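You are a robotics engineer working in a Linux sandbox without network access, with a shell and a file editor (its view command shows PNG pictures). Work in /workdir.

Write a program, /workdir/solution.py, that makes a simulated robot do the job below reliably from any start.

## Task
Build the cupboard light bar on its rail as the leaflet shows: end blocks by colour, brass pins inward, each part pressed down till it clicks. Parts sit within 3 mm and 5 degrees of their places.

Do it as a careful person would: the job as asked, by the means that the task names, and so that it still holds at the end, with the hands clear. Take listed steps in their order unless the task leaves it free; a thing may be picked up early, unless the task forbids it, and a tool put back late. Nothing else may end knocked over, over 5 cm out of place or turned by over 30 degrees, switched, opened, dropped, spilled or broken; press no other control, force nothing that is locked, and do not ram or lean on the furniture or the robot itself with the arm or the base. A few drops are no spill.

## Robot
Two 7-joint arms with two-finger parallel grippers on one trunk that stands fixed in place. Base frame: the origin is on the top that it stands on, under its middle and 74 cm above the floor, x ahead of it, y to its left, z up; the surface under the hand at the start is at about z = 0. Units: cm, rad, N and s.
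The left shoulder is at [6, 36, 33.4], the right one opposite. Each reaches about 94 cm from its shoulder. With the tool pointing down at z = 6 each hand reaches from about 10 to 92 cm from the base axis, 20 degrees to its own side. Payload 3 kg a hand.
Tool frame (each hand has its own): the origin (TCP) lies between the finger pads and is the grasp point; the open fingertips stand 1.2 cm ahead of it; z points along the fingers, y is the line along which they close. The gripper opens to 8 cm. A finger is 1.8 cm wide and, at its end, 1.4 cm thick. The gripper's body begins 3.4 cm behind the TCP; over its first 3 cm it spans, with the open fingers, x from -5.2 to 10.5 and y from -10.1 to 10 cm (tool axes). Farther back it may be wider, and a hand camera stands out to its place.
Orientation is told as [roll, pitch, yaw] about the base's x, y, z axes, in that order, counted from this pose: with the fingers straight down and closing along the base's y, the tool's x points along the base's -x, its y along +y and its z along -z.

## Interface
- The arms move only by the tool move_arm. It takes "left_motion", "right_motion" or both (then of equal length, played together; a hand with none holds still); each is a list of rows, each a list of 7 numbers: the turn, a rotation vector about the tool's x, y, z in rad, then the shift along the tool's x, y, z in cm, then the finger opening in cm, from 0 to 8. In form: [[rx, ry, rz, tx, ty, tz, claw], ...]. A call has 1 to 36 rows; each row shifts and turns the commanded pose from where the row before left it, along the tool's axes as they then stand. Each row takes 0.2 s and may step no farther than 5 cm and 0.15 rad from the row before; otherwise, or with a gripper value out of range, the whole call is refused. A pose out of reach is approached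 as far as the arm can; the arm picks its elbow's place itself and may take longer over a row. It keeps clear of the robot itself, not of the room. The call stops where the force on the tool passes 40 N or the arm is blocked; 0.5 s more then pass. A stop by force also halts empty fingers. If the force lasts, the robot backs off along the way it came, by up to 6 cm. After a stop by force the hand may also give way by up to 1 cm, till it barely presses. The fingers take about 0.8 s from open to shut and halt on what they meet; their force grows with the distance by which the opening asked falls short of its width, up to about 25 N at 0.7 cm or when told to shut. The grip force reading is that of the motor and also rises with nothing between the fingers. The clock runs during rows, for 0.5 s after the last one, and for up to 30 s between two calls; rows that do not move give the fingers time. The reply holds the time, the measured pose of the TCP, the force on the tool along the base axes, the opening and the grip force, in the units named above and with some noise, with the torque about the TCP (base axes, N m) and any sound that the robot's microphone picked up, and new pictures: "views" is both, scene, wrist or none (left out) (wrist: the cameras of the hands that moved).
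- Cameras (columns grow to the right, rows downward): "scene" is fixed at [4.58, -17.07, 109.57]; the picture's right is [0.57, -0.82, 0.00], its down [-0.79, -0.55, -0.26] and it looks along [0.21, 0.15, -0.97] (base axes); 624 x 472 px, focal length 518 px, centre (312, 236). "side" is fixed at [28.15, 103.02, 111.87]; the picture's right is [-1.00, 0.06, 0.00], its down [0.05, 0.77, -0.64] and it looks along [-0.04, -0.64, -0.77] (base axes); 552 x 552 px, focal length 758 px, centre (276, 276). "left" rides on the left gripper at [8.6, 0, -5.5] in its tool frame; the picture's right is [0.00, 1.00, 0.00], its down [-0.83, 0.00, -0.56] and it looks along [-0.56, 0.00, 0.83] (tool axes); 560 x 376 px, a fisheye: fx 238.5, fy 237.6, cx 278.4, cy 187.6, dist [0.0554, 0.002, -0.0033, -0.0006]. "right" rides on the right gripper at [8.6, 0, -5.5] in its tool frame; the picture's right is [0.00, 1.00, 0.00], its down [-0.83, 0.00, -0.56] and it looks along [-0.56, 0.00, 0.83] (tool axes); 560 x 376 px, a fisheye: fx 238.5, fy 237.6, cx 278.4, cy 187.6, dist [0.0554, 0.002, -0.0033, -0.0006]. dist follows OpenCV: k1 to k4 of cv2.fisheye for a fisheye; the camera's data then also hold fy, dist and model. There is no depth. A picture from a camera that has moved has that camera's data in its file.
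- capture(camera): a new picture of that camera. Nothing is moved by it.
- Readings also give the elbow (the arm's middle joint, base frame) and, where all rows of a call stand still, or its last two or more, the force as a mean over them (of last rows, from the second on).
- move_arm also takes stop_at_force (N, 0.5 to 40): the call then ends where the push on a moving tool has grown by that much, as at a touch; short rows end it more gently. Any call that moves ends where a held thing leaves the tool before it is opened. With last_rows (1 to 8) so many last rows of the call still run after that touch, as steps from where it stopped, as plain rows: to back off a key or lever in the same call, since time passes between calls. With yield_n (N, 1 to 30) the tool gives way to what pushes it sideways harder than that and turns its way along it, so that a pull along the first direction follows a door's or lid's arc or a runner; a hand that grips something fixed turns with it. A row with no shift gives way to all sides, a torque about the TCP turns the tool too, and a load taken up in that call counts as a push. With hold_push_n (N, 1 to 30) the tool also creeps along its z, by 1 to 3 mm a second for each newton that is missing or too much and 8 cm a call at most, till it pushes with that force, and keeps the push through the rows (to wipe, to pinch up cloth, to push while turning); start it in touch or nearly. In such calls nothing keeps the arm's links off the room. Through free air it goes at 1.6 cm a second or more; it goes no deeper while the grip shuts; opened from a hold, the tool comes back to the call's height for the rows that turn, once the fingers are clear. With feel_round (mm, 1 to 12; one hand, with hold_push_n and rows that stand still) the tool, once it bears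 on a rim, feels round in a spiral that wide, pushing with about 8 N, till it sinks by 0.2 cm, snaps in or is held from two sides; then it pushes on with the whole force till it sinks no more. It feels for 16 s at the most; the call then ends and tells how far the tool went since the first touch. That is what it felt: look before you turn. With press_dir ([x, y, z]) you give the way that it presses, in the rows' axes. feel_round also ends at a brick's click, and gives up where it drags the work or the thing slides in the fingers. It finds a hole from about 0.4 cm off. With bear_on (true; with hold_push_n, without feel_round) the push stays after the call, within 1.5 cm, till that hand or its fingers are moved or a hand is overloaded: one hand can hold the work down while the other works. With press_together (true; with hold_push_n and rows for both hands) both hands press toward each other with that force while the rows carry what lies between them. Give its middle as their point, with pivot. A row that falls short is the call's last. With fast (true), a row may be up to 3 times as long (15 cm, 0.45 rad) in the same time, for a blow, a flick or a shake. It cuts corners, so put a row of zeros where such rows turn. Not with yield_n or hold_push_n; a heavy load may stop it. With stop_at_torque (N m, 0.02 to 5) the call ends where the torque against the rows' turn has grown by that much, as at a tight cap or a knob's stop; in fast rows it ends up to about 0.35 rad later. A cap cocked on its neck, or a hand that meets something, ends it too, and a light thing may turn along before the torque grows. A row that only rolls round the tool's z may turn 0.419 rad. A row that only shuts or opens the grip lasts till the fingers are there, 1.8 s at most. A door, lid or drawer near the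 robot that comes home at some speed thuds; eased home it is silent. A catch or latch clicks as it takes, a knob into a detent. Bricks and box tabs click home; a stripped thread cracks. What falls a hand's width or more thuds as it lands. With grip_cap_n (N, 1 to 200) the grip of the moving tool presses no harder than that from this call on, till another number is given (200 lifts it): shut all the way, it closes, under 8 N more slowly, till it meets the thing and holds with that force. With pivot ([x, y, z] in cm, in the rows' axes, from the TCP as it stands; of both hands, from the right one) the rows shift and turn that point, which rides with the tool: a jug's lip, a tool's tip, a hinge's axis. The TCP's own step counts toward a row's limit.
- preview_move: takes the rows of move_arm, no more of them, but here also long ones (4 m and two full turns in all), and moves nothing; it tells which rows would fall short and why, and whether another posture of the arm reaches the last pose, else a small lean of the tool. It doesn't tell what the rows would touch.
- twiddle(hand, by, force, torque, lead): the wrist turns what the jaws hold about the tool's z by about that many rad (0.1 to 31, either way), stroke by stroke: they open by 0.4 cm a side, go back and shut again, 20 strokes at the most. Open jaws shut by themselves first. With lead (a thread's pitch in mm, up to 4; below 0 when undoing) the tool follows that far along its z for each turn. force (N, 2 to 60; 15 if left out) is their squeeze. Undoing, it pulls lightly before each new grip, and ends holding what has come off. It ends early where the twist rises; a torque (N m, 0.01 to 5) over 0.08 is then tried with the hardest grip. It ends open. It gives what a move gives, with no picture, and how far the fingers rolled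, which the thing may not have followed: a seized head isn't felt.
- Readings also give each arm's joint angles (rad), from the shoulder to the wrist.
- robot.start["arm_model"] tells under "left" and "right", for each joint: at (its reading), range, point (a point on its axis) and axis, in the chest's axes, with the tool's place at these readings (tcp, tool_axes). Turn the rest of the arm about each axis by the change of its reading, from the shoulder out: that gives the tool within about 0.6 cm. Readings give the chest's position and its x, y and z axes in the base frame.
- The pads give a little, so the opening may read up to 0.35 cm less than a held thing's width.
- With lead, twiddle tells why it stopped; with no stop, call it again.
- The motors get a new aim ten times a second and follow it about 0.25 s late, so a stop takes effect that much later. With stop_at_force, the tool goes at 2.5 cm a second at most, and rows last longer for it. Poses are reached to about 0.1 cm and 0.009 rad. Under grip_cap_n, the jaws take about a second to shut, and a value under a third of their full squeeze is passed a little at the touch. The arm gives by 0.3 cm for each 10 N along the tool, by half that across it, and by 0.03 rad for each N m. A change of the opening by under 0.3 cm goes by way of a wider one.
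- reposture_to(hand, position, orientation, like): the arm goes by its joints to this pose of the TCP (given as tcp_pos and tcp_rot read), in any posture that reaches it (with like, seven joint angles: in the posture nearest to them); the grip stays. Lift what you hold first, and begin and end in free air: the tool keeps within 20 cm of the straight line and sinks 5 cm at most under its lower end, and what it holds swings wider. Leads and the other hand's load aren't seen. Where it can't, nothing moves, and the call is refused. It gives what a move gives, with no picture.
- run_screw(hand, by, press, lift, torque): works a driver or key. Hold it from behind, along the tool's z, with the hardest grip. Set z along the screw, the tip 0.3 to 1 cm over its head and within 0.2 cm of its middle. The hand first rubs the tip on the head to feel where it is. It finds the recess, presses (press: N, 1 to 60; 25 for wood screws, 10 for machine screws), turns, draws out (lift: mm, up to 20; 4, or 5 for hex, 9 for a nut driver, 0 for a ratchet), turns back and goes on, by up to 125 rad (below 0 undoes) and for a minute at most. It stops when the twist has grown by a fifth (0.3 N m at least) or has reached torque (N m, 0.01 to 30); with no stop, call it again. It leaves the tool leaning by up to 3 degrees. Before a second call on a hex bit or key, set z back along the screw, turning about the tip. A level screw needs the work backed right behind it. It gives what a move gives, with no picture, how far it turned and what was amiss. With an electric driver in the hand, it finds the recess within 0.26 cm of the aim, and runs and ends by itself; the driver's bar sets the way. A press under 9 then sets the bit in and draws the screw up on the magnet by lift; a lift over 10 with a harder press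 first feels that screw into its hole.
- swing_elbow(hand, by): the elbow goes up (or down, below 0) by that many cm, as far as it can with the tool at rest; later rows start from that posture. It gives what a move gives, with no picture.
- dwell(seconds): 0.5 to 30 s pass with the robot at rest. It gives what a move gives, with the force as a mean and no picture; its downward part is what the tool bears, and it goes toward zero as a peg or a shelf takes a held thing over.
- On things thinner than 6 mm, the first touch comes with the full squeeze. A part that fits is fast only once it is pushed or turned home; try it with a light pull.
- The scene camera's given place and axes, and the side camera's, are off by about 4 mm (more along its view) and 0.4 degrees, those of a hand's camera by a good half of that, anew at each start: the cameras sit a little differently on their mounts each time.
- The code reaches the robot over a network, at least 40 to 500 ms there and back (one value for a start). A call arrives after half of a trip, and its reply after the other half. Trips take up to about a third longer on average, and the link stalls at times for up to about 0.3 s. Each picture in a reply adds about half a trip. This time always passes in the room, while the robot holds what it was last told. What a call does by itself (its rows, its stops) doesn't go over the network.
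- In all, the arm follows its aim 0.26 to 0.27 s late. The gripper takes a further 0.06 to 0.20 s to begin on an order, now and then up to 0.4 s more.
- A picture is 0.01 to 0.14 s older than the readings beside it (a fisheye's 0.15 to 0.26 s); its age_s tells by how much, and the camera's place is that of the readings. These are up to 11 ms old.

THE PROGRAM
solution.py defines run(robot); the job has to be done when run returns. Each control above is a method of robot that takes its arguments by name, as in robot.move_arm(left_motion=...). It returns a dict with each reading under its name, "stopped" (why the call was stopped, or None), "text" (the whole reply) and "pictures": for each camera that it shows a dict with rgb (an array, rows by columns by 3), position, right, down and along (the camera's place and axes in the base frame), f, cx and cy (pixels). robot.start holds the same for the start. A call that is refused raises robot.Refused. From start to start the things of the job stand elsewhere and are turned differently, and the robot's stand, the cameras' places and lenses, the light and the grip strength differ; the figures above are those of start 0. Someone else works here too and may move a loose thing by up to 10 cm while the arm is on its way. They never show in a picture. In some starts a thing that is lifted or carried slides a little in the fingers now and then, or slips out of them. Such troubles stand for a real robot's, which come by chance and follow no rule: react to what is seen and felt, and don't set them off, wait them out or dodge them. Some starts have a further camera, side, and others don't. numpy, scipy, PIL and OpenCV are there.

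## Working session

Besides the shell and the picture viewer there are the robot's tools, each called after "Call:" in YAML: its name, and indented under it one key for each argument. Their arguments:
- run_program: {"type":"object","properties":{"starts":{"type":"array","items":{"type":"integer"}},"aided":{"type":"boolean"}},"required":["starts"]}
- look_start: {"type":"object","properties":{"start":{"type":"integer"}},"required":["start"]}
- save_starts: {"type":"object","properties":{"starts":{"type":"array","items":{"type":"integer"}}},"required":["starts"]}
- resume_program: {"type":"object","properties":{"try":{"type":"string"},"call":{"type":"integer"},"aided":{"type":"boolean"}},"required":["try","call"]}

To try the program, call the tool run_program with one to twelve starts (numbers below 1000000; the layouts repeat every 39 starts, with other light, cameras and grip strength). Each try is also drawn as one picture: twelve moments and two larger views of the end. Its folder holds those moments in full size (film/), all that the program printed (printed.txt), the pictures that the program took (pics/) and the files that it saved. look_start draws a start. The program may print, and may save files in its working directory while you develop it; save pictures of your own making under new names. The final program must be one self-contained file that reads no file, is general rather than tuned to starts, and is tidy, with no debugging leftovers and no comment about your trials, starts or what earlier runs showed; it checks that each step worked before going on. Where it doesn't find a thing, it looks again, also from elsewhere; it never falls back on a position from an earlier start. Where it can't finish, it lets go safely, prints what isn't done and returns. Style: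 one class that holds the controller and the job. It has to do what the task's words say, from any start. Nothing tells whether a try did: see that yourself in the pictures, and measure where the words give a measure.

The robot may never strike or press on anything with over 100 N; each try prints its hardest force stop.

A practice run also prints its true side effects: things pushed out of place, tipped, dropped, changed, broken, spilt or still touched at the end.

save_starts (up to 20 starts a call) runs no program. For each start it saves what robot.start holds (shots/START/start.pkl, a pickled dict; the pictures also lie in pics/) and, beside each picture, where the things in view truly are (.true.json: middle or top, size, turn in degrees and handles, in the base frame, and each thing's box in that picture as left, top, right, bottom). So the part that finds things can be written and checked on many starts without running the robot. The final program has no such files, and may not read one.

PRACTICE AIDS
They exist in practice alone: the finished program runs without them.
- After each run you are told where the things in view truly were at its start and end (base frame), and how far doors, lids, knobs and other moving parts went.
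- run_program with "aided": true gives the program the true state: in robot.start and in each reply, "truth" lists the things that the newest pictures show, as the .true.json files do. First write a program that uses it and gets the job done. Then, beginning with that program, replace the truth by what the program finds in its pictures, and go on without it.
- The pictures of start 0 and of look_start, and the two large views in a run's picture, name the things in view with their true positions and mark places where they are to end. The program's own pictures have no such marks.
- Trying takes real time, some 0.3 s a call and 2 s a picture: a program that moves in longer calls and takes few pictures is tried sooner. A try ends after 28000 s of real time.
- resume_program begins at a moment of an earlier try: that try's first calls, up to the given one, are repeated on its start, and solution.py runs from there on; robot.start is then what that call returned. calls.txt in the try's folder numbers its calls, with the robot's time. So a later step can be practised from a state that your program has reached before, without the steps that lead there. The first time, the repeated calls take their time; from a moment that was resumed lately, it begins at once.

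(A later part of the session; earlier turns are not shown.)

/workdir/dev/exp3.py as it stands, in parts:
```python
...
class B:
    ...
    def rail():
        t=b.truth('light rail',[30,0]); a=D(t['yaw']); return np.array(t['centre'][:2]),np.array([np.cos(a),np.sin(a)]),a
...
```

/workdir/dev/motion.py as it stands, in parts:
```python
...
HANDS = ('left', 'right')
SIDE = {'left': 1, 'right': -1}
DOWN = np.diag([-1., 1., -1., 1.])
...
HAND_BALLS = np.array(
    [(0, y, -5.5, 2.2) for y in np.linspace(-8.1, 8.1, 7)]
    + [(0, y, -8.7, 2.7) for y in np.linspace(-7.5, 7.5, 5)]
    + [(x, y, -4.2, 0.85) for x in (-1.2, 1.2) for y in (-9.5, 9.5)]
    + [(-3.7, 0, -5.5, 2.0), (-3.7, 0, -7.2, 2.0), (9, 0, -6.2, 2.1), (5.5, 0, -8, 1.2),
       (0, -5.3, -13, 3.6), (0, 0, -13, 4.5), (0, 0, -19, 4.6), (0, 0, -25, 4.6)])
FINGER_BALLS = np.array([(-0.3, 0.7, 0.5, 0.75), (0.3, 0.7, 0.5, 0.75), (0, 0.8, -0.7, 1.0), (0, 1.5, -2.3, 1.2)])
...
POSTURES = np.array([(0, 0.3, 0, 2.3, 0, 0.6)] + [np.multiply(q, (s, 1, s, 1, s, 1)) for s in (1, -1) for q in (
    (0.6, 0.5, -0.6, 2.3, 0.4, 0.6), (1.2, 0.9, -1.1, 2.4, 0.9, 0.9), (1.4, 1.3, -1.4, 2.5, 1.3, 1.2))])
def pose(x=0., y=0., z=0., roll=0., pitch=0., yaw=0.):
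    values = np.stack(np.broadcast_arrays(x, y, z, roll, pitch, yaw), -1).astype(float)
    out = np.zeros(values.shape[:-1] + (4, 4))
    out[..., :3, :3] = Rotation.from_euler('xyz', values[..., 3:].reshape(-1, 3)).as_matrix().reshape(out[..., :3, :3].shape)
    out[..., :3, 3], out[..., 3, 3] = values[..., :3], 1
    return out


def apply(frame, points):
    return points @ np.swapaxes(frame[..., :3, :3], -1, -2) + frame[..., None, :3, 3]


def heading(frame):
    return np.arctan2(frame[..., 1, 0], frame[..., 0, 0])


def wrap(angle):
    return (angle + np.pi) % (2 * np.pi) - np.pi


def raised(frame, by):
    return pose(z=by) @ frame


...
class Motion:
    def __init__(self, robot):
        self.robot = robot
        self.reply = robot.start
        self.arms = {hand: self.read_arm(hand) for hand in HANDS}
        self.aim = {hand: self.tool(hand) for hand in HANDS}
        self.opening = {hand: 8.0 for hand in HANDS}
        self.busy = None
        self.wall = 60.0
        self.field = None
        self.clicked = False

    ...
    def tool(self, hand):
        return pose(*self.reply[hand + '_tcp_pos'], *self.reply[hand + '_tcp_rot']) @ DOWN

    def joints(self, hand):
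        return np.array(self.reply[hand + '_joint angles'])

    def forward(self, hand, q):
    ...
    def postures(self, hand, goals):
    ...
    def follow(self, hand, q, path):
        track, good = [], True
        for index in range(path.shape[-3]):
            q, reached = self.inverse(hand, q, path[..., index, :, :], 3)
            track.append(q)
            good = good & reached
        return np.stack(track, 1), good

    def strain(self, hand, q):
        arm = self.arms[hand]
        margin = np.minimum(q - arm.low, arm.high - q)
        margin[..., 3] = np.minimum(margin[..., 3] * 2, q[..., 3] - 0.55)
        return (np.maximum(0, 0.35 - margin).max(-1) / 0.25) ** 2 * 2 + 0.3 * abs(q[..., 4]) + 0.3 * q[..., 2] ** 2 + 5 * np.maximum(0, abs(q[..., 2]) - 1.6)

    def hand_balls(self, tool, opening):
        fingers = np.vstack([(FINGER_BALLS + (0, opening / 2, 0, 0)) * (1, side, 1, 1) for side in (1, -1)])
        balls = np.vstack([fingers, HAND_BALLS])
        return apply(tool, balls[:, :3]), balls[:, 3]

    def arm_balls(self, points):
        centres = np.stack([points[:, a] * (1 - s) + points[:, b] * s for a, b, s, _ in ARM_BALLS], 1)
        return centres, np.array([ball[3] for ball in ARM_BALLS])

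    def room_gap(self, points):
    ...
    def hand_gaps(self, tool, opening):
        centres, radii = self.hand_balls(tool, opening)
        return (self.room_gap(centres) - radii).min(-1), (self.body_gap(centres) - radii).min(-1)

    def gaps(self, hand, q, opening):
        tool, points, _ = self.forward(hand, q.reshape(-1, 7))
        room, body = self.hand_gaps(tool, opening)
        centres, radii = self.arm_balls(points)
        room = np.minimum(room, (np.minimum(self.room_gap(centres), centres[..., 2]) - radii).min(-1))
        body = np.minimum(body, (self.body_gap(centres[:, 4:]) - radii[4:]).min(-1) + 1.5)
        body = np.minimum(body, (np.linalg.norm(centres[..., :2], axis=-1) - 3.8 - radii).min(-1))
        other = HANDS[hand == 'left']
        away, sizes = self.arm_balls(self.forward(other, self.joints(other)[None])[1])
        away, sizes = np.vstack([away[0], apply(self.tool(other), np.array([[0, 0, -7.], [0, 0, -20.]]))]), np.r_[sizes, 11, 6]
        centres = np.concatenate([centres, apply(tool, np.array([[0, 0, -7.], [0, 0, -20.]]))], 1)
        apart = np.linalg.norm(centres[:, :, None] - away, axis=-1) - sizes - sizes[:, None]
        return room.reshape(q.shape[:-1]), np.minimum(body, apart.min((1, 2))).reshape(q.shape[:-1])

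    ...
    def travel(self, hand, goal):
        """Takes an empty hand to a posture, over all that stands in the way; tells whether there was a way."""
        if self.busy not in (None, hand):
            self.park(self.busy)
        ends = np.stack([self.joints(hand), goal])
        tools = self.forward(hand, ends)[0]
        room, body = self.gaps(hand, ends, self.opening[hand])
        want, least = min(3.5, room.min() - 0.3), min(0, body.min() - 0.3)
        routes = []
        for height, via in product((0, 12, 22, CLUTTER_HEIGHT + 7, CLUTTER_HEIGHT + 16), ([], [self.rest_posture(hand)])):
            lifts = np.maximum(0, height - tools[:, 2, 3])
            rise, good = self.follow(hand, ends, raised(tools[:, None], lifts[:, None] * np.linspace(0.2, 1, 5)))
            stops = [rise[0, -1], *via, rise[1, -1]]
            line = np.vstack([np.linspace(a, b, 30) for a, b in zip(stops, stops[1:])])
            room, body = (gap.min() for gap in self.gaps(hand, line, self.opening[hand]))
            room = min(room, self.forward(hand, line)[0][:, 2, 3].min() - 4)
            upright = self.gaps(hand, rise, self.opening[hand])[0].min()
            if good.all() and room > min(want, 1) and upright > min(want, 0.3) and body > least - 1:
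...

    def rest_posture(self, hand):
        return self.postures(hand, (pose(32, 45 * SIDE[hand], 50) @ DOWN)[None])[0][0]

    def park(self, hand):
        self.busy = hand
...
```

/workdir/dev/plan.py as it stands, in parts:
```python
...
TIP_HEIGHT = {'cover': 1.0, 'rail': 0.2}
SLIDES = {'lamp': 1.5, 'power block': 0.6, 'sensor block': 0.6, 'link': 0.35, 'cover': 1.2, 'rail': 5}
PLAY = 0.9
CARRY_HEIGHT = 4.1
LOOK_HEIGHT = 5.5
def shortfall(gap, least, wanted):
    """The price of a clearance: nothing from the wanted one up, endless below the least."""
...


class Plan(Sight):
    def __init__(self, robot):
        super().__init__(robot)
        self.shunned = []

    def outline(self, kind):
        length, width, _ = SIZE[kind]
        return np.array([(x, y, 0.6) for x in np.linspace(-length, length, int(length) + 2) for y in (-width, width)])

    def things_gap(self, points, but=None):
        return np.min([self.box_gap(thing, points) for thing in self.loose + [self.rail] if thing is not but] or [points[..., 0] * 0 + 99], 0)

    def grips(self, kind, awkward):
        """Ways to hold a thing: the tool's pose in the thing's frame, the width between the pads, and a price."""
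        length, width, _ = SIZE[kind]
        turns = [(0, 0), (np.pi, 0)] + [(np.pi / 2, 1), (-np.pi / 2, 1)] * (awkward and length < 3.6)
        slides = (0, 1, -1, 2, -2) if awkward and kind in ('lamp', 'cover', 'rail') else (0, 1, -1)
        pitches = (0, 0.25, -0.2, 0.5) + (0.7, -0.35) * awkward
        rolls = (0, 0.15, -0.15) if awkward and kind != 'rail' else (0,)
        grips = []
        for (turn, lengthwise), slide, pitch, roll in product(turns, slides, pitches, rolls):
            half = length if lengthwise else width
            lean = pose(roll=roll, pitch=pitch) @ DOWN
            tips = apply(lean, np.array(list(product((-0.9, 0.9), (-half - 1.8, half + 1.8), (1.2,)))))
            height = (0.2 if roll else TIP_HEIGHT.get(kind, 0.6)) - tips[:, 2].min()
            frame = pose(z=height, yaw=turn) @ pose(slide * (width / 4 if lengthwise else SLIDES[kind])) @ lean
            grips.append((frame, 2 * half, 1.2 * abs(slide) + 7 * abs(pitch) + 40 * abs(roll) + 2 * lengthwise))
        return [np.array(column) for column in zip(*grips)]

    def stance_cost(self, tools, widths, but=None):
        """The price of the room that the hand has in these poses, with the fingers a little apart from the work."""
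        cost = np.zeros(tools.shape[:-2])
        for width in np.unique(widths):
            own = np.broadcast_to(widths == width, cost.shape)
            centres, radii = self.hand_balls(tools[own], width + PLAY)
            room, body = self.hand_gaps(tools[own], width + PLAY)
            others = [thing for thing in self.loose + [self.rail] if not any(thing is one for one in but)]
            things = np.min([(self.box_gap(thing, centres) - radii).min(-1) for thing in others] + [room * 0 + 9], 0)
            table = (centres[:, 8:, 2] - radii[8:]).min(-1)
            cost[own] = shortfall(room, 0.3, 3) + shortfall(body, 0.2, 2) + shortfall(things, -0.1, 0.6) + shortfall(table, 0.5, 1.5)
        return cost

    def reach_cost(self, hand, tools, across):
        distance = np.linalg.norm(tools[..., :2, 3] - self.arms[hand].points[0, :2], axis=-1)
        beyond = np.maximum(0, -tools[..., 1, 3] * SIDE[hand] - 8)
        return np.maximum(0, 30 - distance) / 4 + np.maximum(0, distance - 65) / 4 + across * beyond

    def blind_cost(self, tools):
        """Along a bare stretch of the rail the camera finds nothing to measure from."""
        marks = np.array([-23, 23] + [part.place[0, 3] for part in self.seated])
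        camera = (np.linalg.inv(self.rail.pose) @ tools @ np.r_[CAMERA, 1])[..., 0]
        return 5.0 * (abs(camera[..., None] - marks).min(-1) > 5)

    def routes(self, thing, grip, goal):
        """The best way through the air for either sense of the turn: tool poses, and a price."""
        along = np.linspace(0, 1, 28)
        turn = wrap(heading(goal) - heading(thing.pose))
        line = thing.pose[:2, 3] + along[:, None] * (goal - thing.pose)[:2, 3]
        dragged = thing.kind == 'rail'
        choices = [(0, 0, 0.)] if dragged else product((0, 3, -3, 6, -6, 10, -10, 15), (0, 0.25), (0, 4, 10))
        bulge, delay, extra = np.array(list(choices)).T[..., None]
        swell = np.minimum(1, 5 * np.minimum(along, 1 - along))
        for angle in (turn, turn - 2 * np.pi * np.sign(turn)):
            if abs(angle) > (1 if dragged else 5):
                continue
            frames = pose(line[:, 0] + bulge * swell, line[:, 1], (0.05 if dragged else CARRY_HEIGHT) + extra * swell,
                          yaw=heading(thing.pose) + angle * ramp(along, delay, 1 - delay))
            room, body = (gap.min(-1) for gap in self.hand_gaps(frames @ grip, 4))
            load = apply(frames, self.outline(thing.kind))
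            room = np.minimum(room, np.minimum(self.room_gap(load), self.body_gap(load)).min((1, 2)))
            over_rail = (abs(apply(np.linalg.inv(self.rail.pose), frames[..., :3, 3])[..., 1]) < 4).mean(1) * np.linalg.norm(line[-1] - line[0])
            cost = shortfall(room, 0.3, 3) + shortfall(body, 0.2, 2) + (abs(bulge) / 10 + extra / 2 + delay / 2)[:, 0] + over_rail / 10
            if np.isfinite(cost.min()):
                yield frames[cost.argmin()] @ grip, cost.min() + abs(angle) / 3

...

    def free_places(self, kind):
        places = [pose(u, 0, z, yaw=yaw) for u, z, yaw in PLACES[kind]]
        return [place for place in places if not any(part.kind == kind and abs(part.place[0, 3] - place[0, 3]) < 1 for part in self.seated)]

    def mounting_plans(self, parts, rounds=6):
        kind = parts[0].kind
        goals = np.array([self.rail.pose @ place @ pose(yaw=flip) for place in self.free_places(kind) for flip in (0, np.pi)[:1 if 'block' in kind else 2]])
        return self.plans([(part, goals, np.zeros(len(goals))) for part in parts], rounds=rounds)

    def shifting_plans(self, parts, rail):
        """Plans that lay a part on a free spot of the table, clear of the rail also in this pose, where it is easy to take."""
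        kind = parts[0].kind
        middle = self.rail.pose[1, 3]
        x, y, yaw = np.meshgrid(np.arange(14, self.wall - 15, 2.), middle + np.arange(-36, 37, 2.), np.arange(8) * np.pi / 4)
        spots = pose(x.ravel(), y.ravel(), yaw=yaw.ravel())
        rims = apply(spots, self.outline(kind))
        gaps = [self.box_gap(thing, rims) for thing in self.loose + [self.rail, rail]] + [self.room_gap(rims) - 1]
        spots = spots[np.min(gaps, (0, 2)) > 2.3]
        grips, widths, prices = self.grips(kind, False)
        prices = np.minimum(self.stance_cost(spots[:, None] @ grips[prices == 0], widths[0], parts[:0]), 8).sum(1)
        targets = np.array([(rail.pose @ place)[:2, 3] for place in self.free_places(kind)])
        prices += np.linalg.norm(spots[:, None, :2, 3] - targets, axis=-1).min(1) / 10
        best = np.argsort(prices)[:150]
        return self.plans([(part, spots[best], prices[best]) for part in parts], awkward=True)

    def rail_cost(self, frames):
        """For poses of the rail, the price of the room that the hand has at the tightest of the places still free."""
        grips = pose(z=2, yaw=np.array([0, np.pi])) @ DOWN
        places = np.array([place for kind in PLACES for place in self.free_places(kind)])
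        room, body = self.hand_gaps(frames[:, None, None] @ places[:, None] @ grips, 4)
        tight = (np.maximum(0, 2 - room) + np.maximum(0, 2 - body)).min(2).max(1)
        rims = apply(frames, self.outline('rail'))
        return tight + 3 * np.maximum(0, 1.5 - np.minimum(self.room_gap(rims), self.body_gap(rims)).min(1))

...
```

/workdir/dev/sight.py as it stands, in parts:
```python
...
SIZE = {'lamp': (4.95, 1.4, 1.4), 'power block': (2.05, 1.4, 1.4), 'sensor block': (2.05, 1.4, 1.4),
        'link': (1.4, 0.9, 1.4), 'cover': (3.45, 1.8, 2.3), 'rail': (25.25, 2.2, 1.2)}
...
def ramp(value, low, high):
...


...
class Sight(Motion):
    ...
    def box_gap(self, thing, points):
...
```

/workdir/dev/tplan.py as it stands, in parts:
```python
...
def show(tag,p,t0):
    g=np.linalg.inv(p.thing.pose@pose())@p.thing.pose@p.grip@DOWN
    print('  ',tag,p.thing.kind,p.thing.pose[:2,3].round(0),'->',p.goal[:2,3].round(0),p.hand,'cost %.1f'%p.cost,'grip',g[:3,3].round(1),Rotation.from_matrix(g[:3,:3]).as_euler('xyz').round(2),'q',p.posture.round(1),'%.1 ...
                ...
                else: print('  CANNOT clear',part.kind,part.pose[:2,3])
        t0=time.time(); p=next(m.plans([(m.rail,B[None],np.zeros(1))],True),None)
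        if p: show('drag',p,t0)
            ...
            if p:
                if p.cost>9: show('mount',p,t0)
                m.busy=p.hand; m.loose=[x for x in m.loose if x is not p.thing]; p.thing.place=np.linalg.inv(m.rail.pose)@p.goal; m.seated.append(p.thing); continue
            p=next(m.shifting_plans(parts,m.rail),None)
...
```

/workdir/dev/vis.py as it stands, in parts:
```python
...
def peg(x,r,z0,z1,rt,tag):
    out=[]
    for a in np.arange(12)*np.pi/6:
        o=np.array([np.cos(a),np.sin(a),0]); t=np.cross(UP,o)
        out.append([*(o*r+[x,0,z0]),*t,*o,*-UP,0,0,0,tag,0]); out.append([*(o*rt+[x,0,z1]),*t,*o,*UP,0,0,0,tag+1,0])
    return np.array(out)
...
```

```bash
cd /workdir/dev; python - <<'E'
s=open('plan.py').read()
a=s.index("    def things_gap"); b=s.index("    def blind_cost")
s=s[:a]+'''    def grips(self, kind, awkward):
        """Ways to take a thing. Each has the tool's pose in the thing's frame before and after the fingers have
        drawn it to their middle, the opening to come with, the width between the pads, and a price."""
        length, width, _ = SIZE[kind]
        loose = awkward and kind != 'rail'
        turn, slide, pitch, roll, skew, side = np.array(list(product(
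            (0, 2, 1, -1) if loose and length < 3.6 else (0, 2), (0, 1, -1, 2, -2) if awkward else (0, 1, -1),
            (0, 0.25, -0.2, 0.5) + (0.7, -0.38) * loose, (0,) + (0.15, -0.15) * loose,
            (0,) + (0.35, -0.35) * loose, (0,) + (1, -1) * loose))).T
        half, other = np.where(turn % 2, length, width), np.where(turn % 2, width, length)
        span = half / np.cos(skew) + 1.2 * abs(np.tan(skew))
        opening = np.where(side, 8, 2 * span + PLAY)
        tips = np.array(list(product((-0.9, 0.9), (-1, 1), (1.2,)))) * np.c_[opening * 0 + 1, opening / 2 + 1.4, opening * 0 + 1][:, None]
        lean = pose(roll=roll, pitch=pitch) @ DOWN
        height = np.where(roll, 0.2, TIP_HEIGHT.get(kind, 0.6)) - apply(lean, tips)[..., 2].min(1)
        base = pose(z=height, yaw=turn * np.pi / 2) @ pose(slide * (other * 0.3 if kind != 'rail' else 5))
        price = 1.2 * abs(slide) + 7 * abs(pitch) + 40 * abs(roll) + 2 * (turn % 2) + 12 * abs(skew) + 5 * abs(side)
        keep = (opening <= 8) & ~((side != 0) & ((roll != 0) | (span > 2.8)))
        before = base @ pose(yaw=skew) @ pose(y=side * (3.55 - span)) @ lean
        return before[keep], (base @ lean)[keep], opening[keep], 2 * half[keep], price[keep]

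    def stance_cost(self, tools, openings, but):
        """The price of the room that the hand has in these poses; the things named in but don't count."""
        centres, radii = self.hand_balls(tools, openings)
        room, body = self.hand_gaps(tools, openings)
        things = np.full(room.shape, 9.)
        for thing in self.loose + [self.rail]:
            if not any(thing is one for one in but):
                near = self.box_gap(thing, tools[..., :3, 3]) < 15
                things[near] = np.minimum(things[near], (self.box_gap(thing, centres[near]) - radii).min(-1))
        table = (centres[..., 8:, 2] - radii[8:]).min(-1)
        return shortfall(room, 0.3, 3) + shortfall(body, 0.1, 2) + shortfall(things, -0.1, 0.6) + shortfall(table, 0.4, 1.5)

    def posture_cost(self, hand, q):
        room, body = self.gaps(hand, q, 4, with_hand=False)
        return self.strain(hand, q) + shortfall(room, 0.2, 2) + shortfall(body, -0.3, 1.5)

    def reach_cost(self, hand, tools):
        q, good = self.postures(hand, tools)
        cost = np.where(good, self.posture_cost(hand, q), np.inf).reshape(len(tools), -1).min(1)
        return cost + np.maximum(0, -tools[:, 1, 3] * SIDE[hand] - 8) / 10

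'''+s[b:]
a=s.index("    def routes("); b=s.index("    def free_places")
s=s[:a]+'''    def pairings(self, hand, thing, goals, prices, awkward):
        """Grips and goals for a thing, priced by the two ends of the way alone."""
        before, after, openings, widths, cost = self.grips(thing.kind, awkward)
        picks = thing.pose @ before
        cost = cost + self.stance_cost(picks, openings, [thing])
        cost += sum(6 * (np.linalg.norm(picks - pick, axis=(1, 2)) < 2) for other, pick in self.shunned if other == hand)
        chosen = cheapest(cost, 200)
        cost[chosen] += self.reach_cost(hand, picks[chosen]) if len(chosen) else 0
        for index in chosen[cheapest(cost[chosen], 14)]:
            drops = goals @ after[index]
            total = cost[index] + prices + np.linalg.norm((drops - picks[index])[:, :2, 3], axis=-1) / 30 + 0.7 * (hand != self.busy)
            total += self.stance_cost(drops, widths[index] + PLAY, [thing] + [self.rail] * (not awkward)) + (0 if awkward else self.blind_cost(drops))
            for goal in cheapest(total, 6):
                yield SimpleNamespace(cost=total[goal], hand=hand, thing=thing, pick=picks[index], grip=after[index],
                                      opening=openings[index], width=widths[index], goal=goals[goal])

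    def routes(self, plan):
        """The plan with its best way through the air, once for either sense of the turn."""
        along = np.linspace(0, 1, 28)
        start = plan.pick @ np.linalg.inv(plan.grip)
        turn = wrap(heading(plan.goal) - heading(start))
        line = start[:2, 3] + along[:, None] * (plan.goal - start)[:2, 3]
        dragged = plan.thing is self.rail
        choices = [(0, 0, 0.)] if dragged else product((0, 3, -3, 7, -7, 13), (0, 0.25), (0, 7))
        bulge, delay, extra = np.array(list(choices)).T[..., None]
        swell = np.minimum(1, 5 * np.minimum(along, 1 - along))
        for angle in (turn, turn - 2 * np.pi * np.sign(turn)):
            if abs(angle) > (1 if dragged else 5):
                continue
            frames = pose(line[:, 0] + bulge * swell, line[:, 1], (0.05 if dragged else CARRY_HEIGHT) + extra * swell,
                          yaw=heading(start) + angle * ramp(along, delay, 1 - delay))
            room, body = (gap.min(-1) for gap in self.hand_gaps(frames @ plan.grip, plan.width))
            load = apply(frames, self.outline(plan.thing.kind))
            room = np.minimum(room, self.room_gap(load).min((1, 2)))
            over_rail = (abs(apply(np.linalg.inv(self.rail.pose), frames[..., :3, 3])[..., 1]) < 4).mean(1) * np.linalg.norm(line[-1] - line[0])
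            cost = shortfall(room, 0.3, 2.5) + shortfall(body, 0.1, 1.5) + (abs(bulge) / 10 + extra / 2 + delay / 2)[:, 0] + over_rail / 10
            if np.isfinite(cost.min()):
                yield SimpleNamespace(**{**vars(plan), 'route': frames[cost.argmin()] @ plan.grip, 'cost': plan.cost + cost.min() + abs(angle) / 3})

    def with_postures(self, hand, plans):
        """Completes plans by the posture in which the arm best follows their way; drops those that it can't follow."""
        paths = np.array([[raised(plan.pick, LOOK_HEIGHT), plan.pick, *plan.route, plan.goal @ plan.grip] for plan in plans])
        starts, costs = [], []
        for sense in (1, -1):
            q, good = self.postures(hand, paths[:, ::sense][:, 0])
            start, cost = np.zeros_like(q), np.full(len(q), np.inf)
            if good.any():
                track, followed = self.follow(hand, q[good], np.repeat(paths[:, ::sense], len(POSTURES), 0)[good])
                start[good], cost[good] = track[:, ::sense][:, 0], np.where(followed, self.posture_cost(hand, track).max(1), np.inf)
            starts.append(start.reshape(len(plans), -1, 7))
            costs.append(cost.reshape(len(plans), -1))
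        for plan, start, cost in zip(plans, np.hstack(starts), np.hstack(costs)):
            if np.isfinite(cost.min()):
                plan.posture, plan.cost = start[cost.argmin()], plan.cost + cost.min() - plan.reach
                yield plan

    def plans(self, things, goals, prices=0, awkward=False):
        """Plans that carry one of the things to one of the goals, the cheapest first."""
        queue, ready = [], []
        for hand in HANDS:
            pairings = [plan for thing in things for plan in self.pairings(hand, thing, goals, prices, awkward)]
            pairings = sorted(pairings, key=lambda plan: plan.cost)[:120]
            for plan, reach in zip(pairings, self.reach_cost(hand, np.array([plan.goal @ plan.grip for plan in pairings])) if pairings else ()):
                plan.reach, plan.cost = reach / 2, plan.cost + reach
                queue += [plan] * bool(np.isfinite(reach))
        queue = sorted(queue, key=lambda plan: plan.cost)[:96]
        while queue:
            batch, queue = [routed for plan in queue[:12] for routed in self.routes(plan)], queue[12:]
            for hand in {plan.hand for plan in batch}:
                ready += self.with_postures(hand, [plan for plan in batch if plan.hand == hand])
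            ready.sort(key=lambda plan: plan.cost)
            while ready and (not queue or ready[0].cost < queue[0].cost + 3):
                yield ready.pop(0)

'''+s[b:]
s=s.replace("def mounting_plans(self, parts, rounds=6):","def mounting_plans(self, parts):").replace("return self.plans([(part, goals, np.zeros(len(goals))) for part in parts], rounds=rounds)","return self.plans(parts, goals)")
a=s.index("        grips, widths, prices = self.grips(kind, False)"); b=s.index("    def rail_cost")
s=s[:a]+'''        prices = np.minimum(self.stance_cost(spots[:, None] @ pose(z=2, yaw=np.array([0, np.pi])) @ DOWN, 5, []), 8).sum(1)
        prices += sum(np.maximum(0, 32 - np.linalg.norm(spots[:, :2, 3] - arm.points[0, :2], axis=1)) / 3 for arm in self.arms.values())
        targets = np.array([(rail.pose @ place)[:2, 3] for place in self.free_places(kind)])
        prices += np.linalg.norm(spots[:, None, :2, 3] - targets, axis=-1).min(1) / 10
        best = cheapest(prices, 120)
        return self.plans(parts, spots[best], prices[best], awkward=True)

'''+s[b:]
s=s.replace('''class Plan(Sight):''','''def cheapest(cost, count):
    order = np.argsort(cost)[:count]
    return order[np.isfinite(cost[order])]


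class Plan(Sight):''')
s=s.replace("SLIDES = {'lamp': 1.5, 'power block': 0.6, 'sensor block': 0.6, 'link': 0.35, 'cover': 1.2, 'rail': 5}\n","")
open('plan.py','w').write(s)
s=open('motion.py').read()
a=s.index("    def hand_balls"); b=s.index("    def arm_balls")
s=s[:a]+'''    def hand_balls(self, tool, opening):
        balls = np.vstack([FINGER_BALLS, FINGER_BALLS * (1, -1, 1, 1), HAND_BALLS])
        slide = np.outer(np.repeat((0.5, -0.5, 0), (len(FINGER_BALLS), len(FINGER_BALLS), len(HAND_BALLS))), (0, 1, 0))
        return apply(tool, balls[:, :3] + np.multiply.outer(opening, slide)), balls[:, 3]

'''+s[b:]
s=s.replace("def gaps(self, hand, q, opening):","def gaps(self, hand, q, opening, with_hand=True):").replace("        room, body = self.hand_gaps(tool, opening)\n        centres, radii = self.arm_balls(points)","        room, body = self.hand_gaps(tool, opening) if with_hand else (np.inf, np.inf)\n        centres, radii = self.arm_balls(points)")
s=s.replace('''        other = HANDS[hand == 'left']
        away, sizes = self.arm_balls(self.forward(other, self.joints(other)[None])[1])
        away, sizes = np.vstack([away[0], apply(self.tool(other), np.array([[0, 0, -7.], [0, 0, -20.]]))]), np.r_[sizes, 11, 6]
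        centres = np.concatenate([centres, apply(tool, np.array([[0, 0, -7.], [0, 0, -20.]]))], 1)
''','''        other, wrist = HANDS[hand == 'left'], np.array([[0, 0, -7.], [0, 0, -20.]])
        parked, points, _ = self.forward(other, self.arms[other].rest[None])
        away, sizes = np.vstack([self.arm_balls(points)[0][0], apply(parked[0], wrist)]), np.r_[radii, 11, 6]
        centres = np.concatenate([centres, apply(tool, wrist)], 1)
''')
s=s.replace('''    def rest_posture(self, hand):
        return self.postures(hand, (pose(32, 45 * SIDE[hand], 50) @ DOWN)[None])[0][0]

''','').replace("self.rest_posture(hand)","self.arms[hand].rest")
s=s.replace('''        self.aim = {hand: self.tool(hand) for hand in HANDS}
''','''        for hand, arm in self.arms.items():
            arm.rest = self.postures(hand, (pose(30, 50 * SIDE[hand], 55) @ DOWN)[None])[0][0]
        self.aim = {hand: self.tool(hand) for hand in HANDS}
''',1)
open('motion.py','w').write(s)
s=open('tplan.py').read()
s=s.replace("m.plans([(m.rail,B[None],np.zeros(1))],True)","m.plans([m.rail],B[None],0,True)").replace("g=np.linalg.inv(p.thing.pose@pose())@p.thing.pose@p.grip@DOWN","g=np.linalg.inv(p.thing.pose)@p.pick@DOWN")
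s=s.replace('''            if p:
                if p.cost>9: show('mount',p,t0)''','''            if p and p.cost>12 and not getattr(p.thing,'shifted',0):
                p2=next(m.shifting_plans([p.thing],m.rail),None)
                if p2 and p2.cost<p.cost: show('prefer shift to %.0f'%p.cost,p2,t0); p2.thing.pose=p2.goal; p2.thing.shifted=1; continue
            if p:
                if p.cost>10: show('mount',p,t0)''').replace("range(8)","range(12)")
open('tplan.py','w').write(s)
E
export OMP_NUM_THREADS=1 OPENBLAS_NUM_THREADS=1; (time python tplan.py 0 6 16 21) > /tmp/o1 2>&1 & (time python tplan.py 22 23 26 35) > /tmp/o2 2>&1; wait; cat /tmp/o1 /tmp/o2
```

```text
0 15 rail cost [0.]
   shift link [46.  1.] -> [36.  7.] left cost 3.6 grip [ 0.  -0.   1.8] [ 0.    0.   -1.57] q [ 0.5  0.4  0.2  2.3 -0.2  0.5  0.6] 3.5s
   shift link [41. 41.] -> [38. 31.] left cost 9.9 grip [0. 0. 2.] [ 0.   -0.2   1.57] q [ 1.2  0.3 -1.1  2.9  0.2  0.2  1.4] 2.1s
   shift link [22. 34.] -> [38. 31.] left cost 21.6 grip [ 0.  -0.5  2.1] [-0.    0.7  -1.22] q [-1.4  0.9  1.5  3.  -1.2  1.6  0.4] 2.0s
   shift link [34. 44.] -> [38. 31.] left cost 31.1 grip [-2.2 -0.5  2. ] [ 0.   -0.2   1.57] q [-2.   1.1  1.4  2.8 -1.4  1.3 -2.4] 0.7s
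   shift cover [47. 10.] -> [38. 21.] left cost 4.2 grip [0.  0.  2.2] [ 0.    0.   -1.57] q [ 0.5  0.3  0.1  2.4 -0.1  0.4  0.4] 1.6s
6 15 rail cost [0.506]
   shift lamp [ 8. 79.] -> [36. 48.] left cost 5.2 grip [0.  0.  1.8] [-0.  0.  0.] q [-0.3  0.5 -1.   2.6  1.   0.5 -2.1] 5.2s
   shift link [43. 42.] -> [38. 36.] left cost 4.1 grip [0.  0.  1.8] [ 0.    0.   -1.57] q [-0.9  0.2  0.6  2.8 -0.4  0.3  0.3] 1.5s
   mount cover [45. 64.] -> [28. 39.] left cost 11.1 grip [-0.  -0.   2.4] [ 0.   -0.2   3.14] q [-0.2  0.3 -0.4  2.4  0.7  0.5 -2.2] 1.1s
16 15 rail cost [3.454]
  better [ 2. -3.] 0.0 [0.]
   drag rail [20.  5.] -> [22.  2.] right cost 1.2 grip [-0.   0.   1.4] [-0.  0. -0.] q [ 1.2  0.2 -0.   2.6  0.   0.3 -0.3] 1.3s
   prefer shift to 13 lamp [37. 41.] -> [ 30. -12.] left cost 10.2 grip [-3.   0.   1.8] [0. 0. 0.] q [ 1.4  0.2 -1.3  2.9  0.9  0.2  0.9] 3.4s
   shift power block [47. 22.] -> [ 30. -14.] left cost 5.1 grip [0.  0.  1.8] [ 0.    0.   -1.57] q [ 0.3  0.2 -0.   2.6 -0.   0.3  0.4] 2.4s
   shift link [ 42. -25.] -> [ 30. -10.] right cost 7.9 grip [ 0. -0.  2.] [ 0.   -0.2  -1.57] q [ 1.6  0.4 -1.1  2.7  0.4  0.4  1.6] 2.4s
  CANNOT link [array([17.3, 34. ]), array([59.8, 34.4])]
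   mount cover [ 53. -19.] -> [ 22. -13.] right cost 11.4 grip [1.  0.  2.5] [ 0.   0.5 -0. ] q [ 0.1  0.3  0.1  2.4 -1.9  0.2 -1. ] 0.9s
21 15 rail cost [0.]
   mount sensor block [ 38. -26.] -> [ 29. -17.] right cost 10.2 grip [0.6 0.  1.8] [0.   0.   3.14] q [ 1.6  0.2 -1.1  2.9  0.7  0.2  0.1] 1.1s
   mount link [41. 40.] -> [29. 16.] left cost 10.5 grip [-0.4  0.   2.1] [0.   0.5  3.14] q [ 0.6  0.2 -0.6  2.6 -0.4  0.7 -0.5] 1.1s
   shift link [52. 36.] -> [36. 24.] left cost 5.6 grip [0. 0. 2.] [ 0.    0.25 -1.57] q [ 0.2  0.3 -0.2  2.4 -0.3  0.6 -0.8] 2.3s
   shift cover [47. 23.] -> [38. 22.] left cost 3.4 grip [0.  0.  2.2] [ 0.    0.   -1.57] q [ 0.3  0.2  0.   2.6 -0.   0.3  0. ] 2.2s

real	1m56.397s
user	1m53.958s
sys	0m1.026s
22 15 rail cost [0.]
   prefer shift to 20 lamp [55. 37.] -> [38. 21.] left cost 12.0 grip [ 3.  -0.   1.8] [ 0.    0.   -2.79] q [ 0.5  0.5 -0.5  2.3  0.5  0.5 -2.5] 2.4s
   shift lamp [ 34. -12.] -> [38. 17.] left cost 17.1 grip [-3.   0.   1.9] [-0.15  0.    3.14] q [ 0.9  0.5  0.2  2.   0.1  0.6 -0.6] 1.8s
   prefer shift to 16 link [20. 25.] -> [36. 17.] right cost 6.8 grip [0.  0.  1.8] [0.   0.   1.57] q [ 1.3  0.6  0.   1.9 -0.   0.6 -1.6] 2.5s
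   shift link [23. 12.] -> [36. 15.] left cost 5.8 grip [ 0.  -0.   1.8] [0.   0.   1.57] q [-0.8  0.4  1.4  2.9 -1.3  0.5 -1.3] 2.1s
   shift link [25. 36.] -> [36. 23.] right cost 18.2 grip [-0.8  0.   2. ] [ 0.   -0.2  -0.35] q [ 1.2  0.9  0.1  1.5  0.2  0.7 -1.1] 1.8s
   shift cover [46. 11.] -> [38. 17.] left cost 3.4 grip [0.  0.  2.2] [ 0.    0.   -1.57] q [ 0.5  0.3  0.1  2.5 -0.   0.4  0.3] 1.7s
23 15 rail cost [8.867]
  better [3.6 0. ] -0.30000000000000004 [1.2]
   clear cover [28. 26.] -> [32. 20.] right cost 4.9 grip [-0.  -0.   2.2] [ 0.  0. -0.] q [ 1.3  0.7 -0.1  1.8  0.1  0.7  0.8] 2.0s
   clear link [30. 36.] -> [36. 46.] left cost 7.9 grip [0. 0. 2.] [-0.    0.25  0.  ] q [-1.9  1.   1.5  2.9 -1.3  1.2  0.9] 2.4s
   clear link [26. 43.] -> [36. 40.] left cost 10.3 grip [-0.  0.  2.] [-0.   -0.38 -0.  ] q [-2.2  0.7  1.6  3.  -1.2  1.1 -2.8] 2.9s
   drag rail [20. 20.] -> [23. 20.] right cost 3.1 grip [-0.   0.   1.4] [0.   0.   3.14] q [ 1.3  0.5 -0.   2.1  0.   0.5 -0.2] 0.7s
   shift lamp [46. 40.] -> [26.  0.] left cost 30.8 grip [-2.4  1.5  2. ] [0.   0.25 2.79] q [-0.4  0.3  0.1  2.4 -2.7 -0.2 -1. ] 3.5s
  CANNOT lamp [array([27.1, 53.2])]
   shift sensor block [ 35. -15.] -> [24. -4.] right cost 6.8 grip [ 0. -0.  2.] [ 0.   -0.2  -1.57] q [-0.7  0.4  1.2  2.7 -0.9  0.7 -3.2] 1.5s
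   mount link [36. 40.] -> [23. 20.] right cost 10.6 grip [0. 0. 2.] [ 0.   -0.2   3.14] q [ 1.2  1.1 -0.   1.   0.1  0.8 -0.5] 4.2s
   prefer shift to 28 link [  7. -11.] -> [28. 10.] left cost 8.6 grip [ 0.  -0.   1.8] [0.   0.   1.57] q [ 0.9  0.4  0.6  2.4 -0.6  0.4 -2. ] 3.8s
  CANNOT cover [array([ 8.9, 24.2])]
26 15 rail cost [3.94]
  better [0.4 0. ] -0.19999999999999996 [0.]
   clear lamp [32. 16.] -> [38. 39.] left cost 5.0 grip [-0.  -0.   1.8] [0.   0.   3.14] q [ 1.9  0.1 -1.   2.9  0.6  0.2 -1. ] 1.8s
   clear lamp [36. 29.] -> [32. 11.] left cost 6.5 grip [1.5 0.  1.8] [0.   0.   3.14] q [ 1.9  0.4 -1.4  2.9  1.3  0.5 -1.8] 1.6s
   clear sensor block [ 15. -16.] -> [14. -9.] left cost 6.1 grip [-0.   0.   1.8] [ 0.    0.   -1.57] q [ 1.2  0.4  0.2  2.3 -0.2  0.4  0.5] 1.7s
   drag rail [24. 11.] -> [25. 11.] right cost 1.3 grip [-0.  -0.   1.4] [0.   0.   3.14] q [ 1.2  0.4  0.   2.4 -0.   0.4 -0.4] 0.9s
   shift power block [29. 47.] -> [36. 29.] left cost 25.6 grip [-1.8  1.5  1.8] [0.   0.   0.35] q [ 1.6  0.4 -1.5  3.   1.3  0.4  2. ] 4.6s
   prefer shift to 20 link [49. 37.] -> [36. 31.] left cost 15.5 grip [0.8 0.  2. ] [ 0.   -0.38  3.14] q [ 0.1  0.3  0.1  2.5  2.1  0.  -2.2] 4.1s
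   shift link [37. 45.] -> [38. 39.] left cost 7.0 grip [0.  0.  1.8] [ 0.    0.   -1.57] q [ 1.1  0.2 -1.2  2.9  0.8  0.2  0.1] 2.6s
   shift cover [39. 18.] -> [32.  9.] left cost 3.3 grip [ 0.  -0.   2.2] [ 0.    0.   -1.57] q [0.5 0.1 0.  2.8 0.  0.2 0.5] 3.4s
   shift cover [11.  3.] -> [34. 17.] right cost 8.4 grip [0.  0.  2.4] [ 0.   -0.2   1.57] q [ 0.9  0.2  0.5  2.7  0.3  0.4 -2.1] 2.3s
35 15 rail cost [0.]
   shift lamp [45. 25.] -> [38. 25.] left cost 7.5 grip [0.  2.1 1.8] [0.   0.   3.14] q [ 0.4  0.2 -0.   2.8  0.   0.2 -1.2] 2.6s
   shift lamp [22. 44.] -> [38. 47.] left cost 12.6 grip [ 3.  -0.   2.1] [0.  0.7 0. ] q [ 0.8  0.9 -1.5  2.9  1.3  1.6 -0.3] 2.0s
   shift link [31. 14.] -> [38. 29.] left cost 9.0 grip [-0.  0.  2.] [-0.   -0.2   1.57] q [ 0.5  0.1  0.3  2.9  0.8  0.2 -2.1] 3.3s
   shift link [14. 50.] -> [38. 43.] left cost 10.5 grip [0.  0.  2.1] [0.  0.7 0. ] q [ 0.7  1.1 -1.4  2.9  1.1  1.5 -0.8] 2.0s
   prefer shift to 12 cover [15. 75.] -> [38. 47.] left cost 9.4 grip [0.  0.  2.4] [ 0.   -0.2   1.57] q [-1.7  0.2  0.2  2.7 -1.   0.1  1.3] 3.8s

real	2m31.560s
user	2m29.399s
sys	0m1.165s
```

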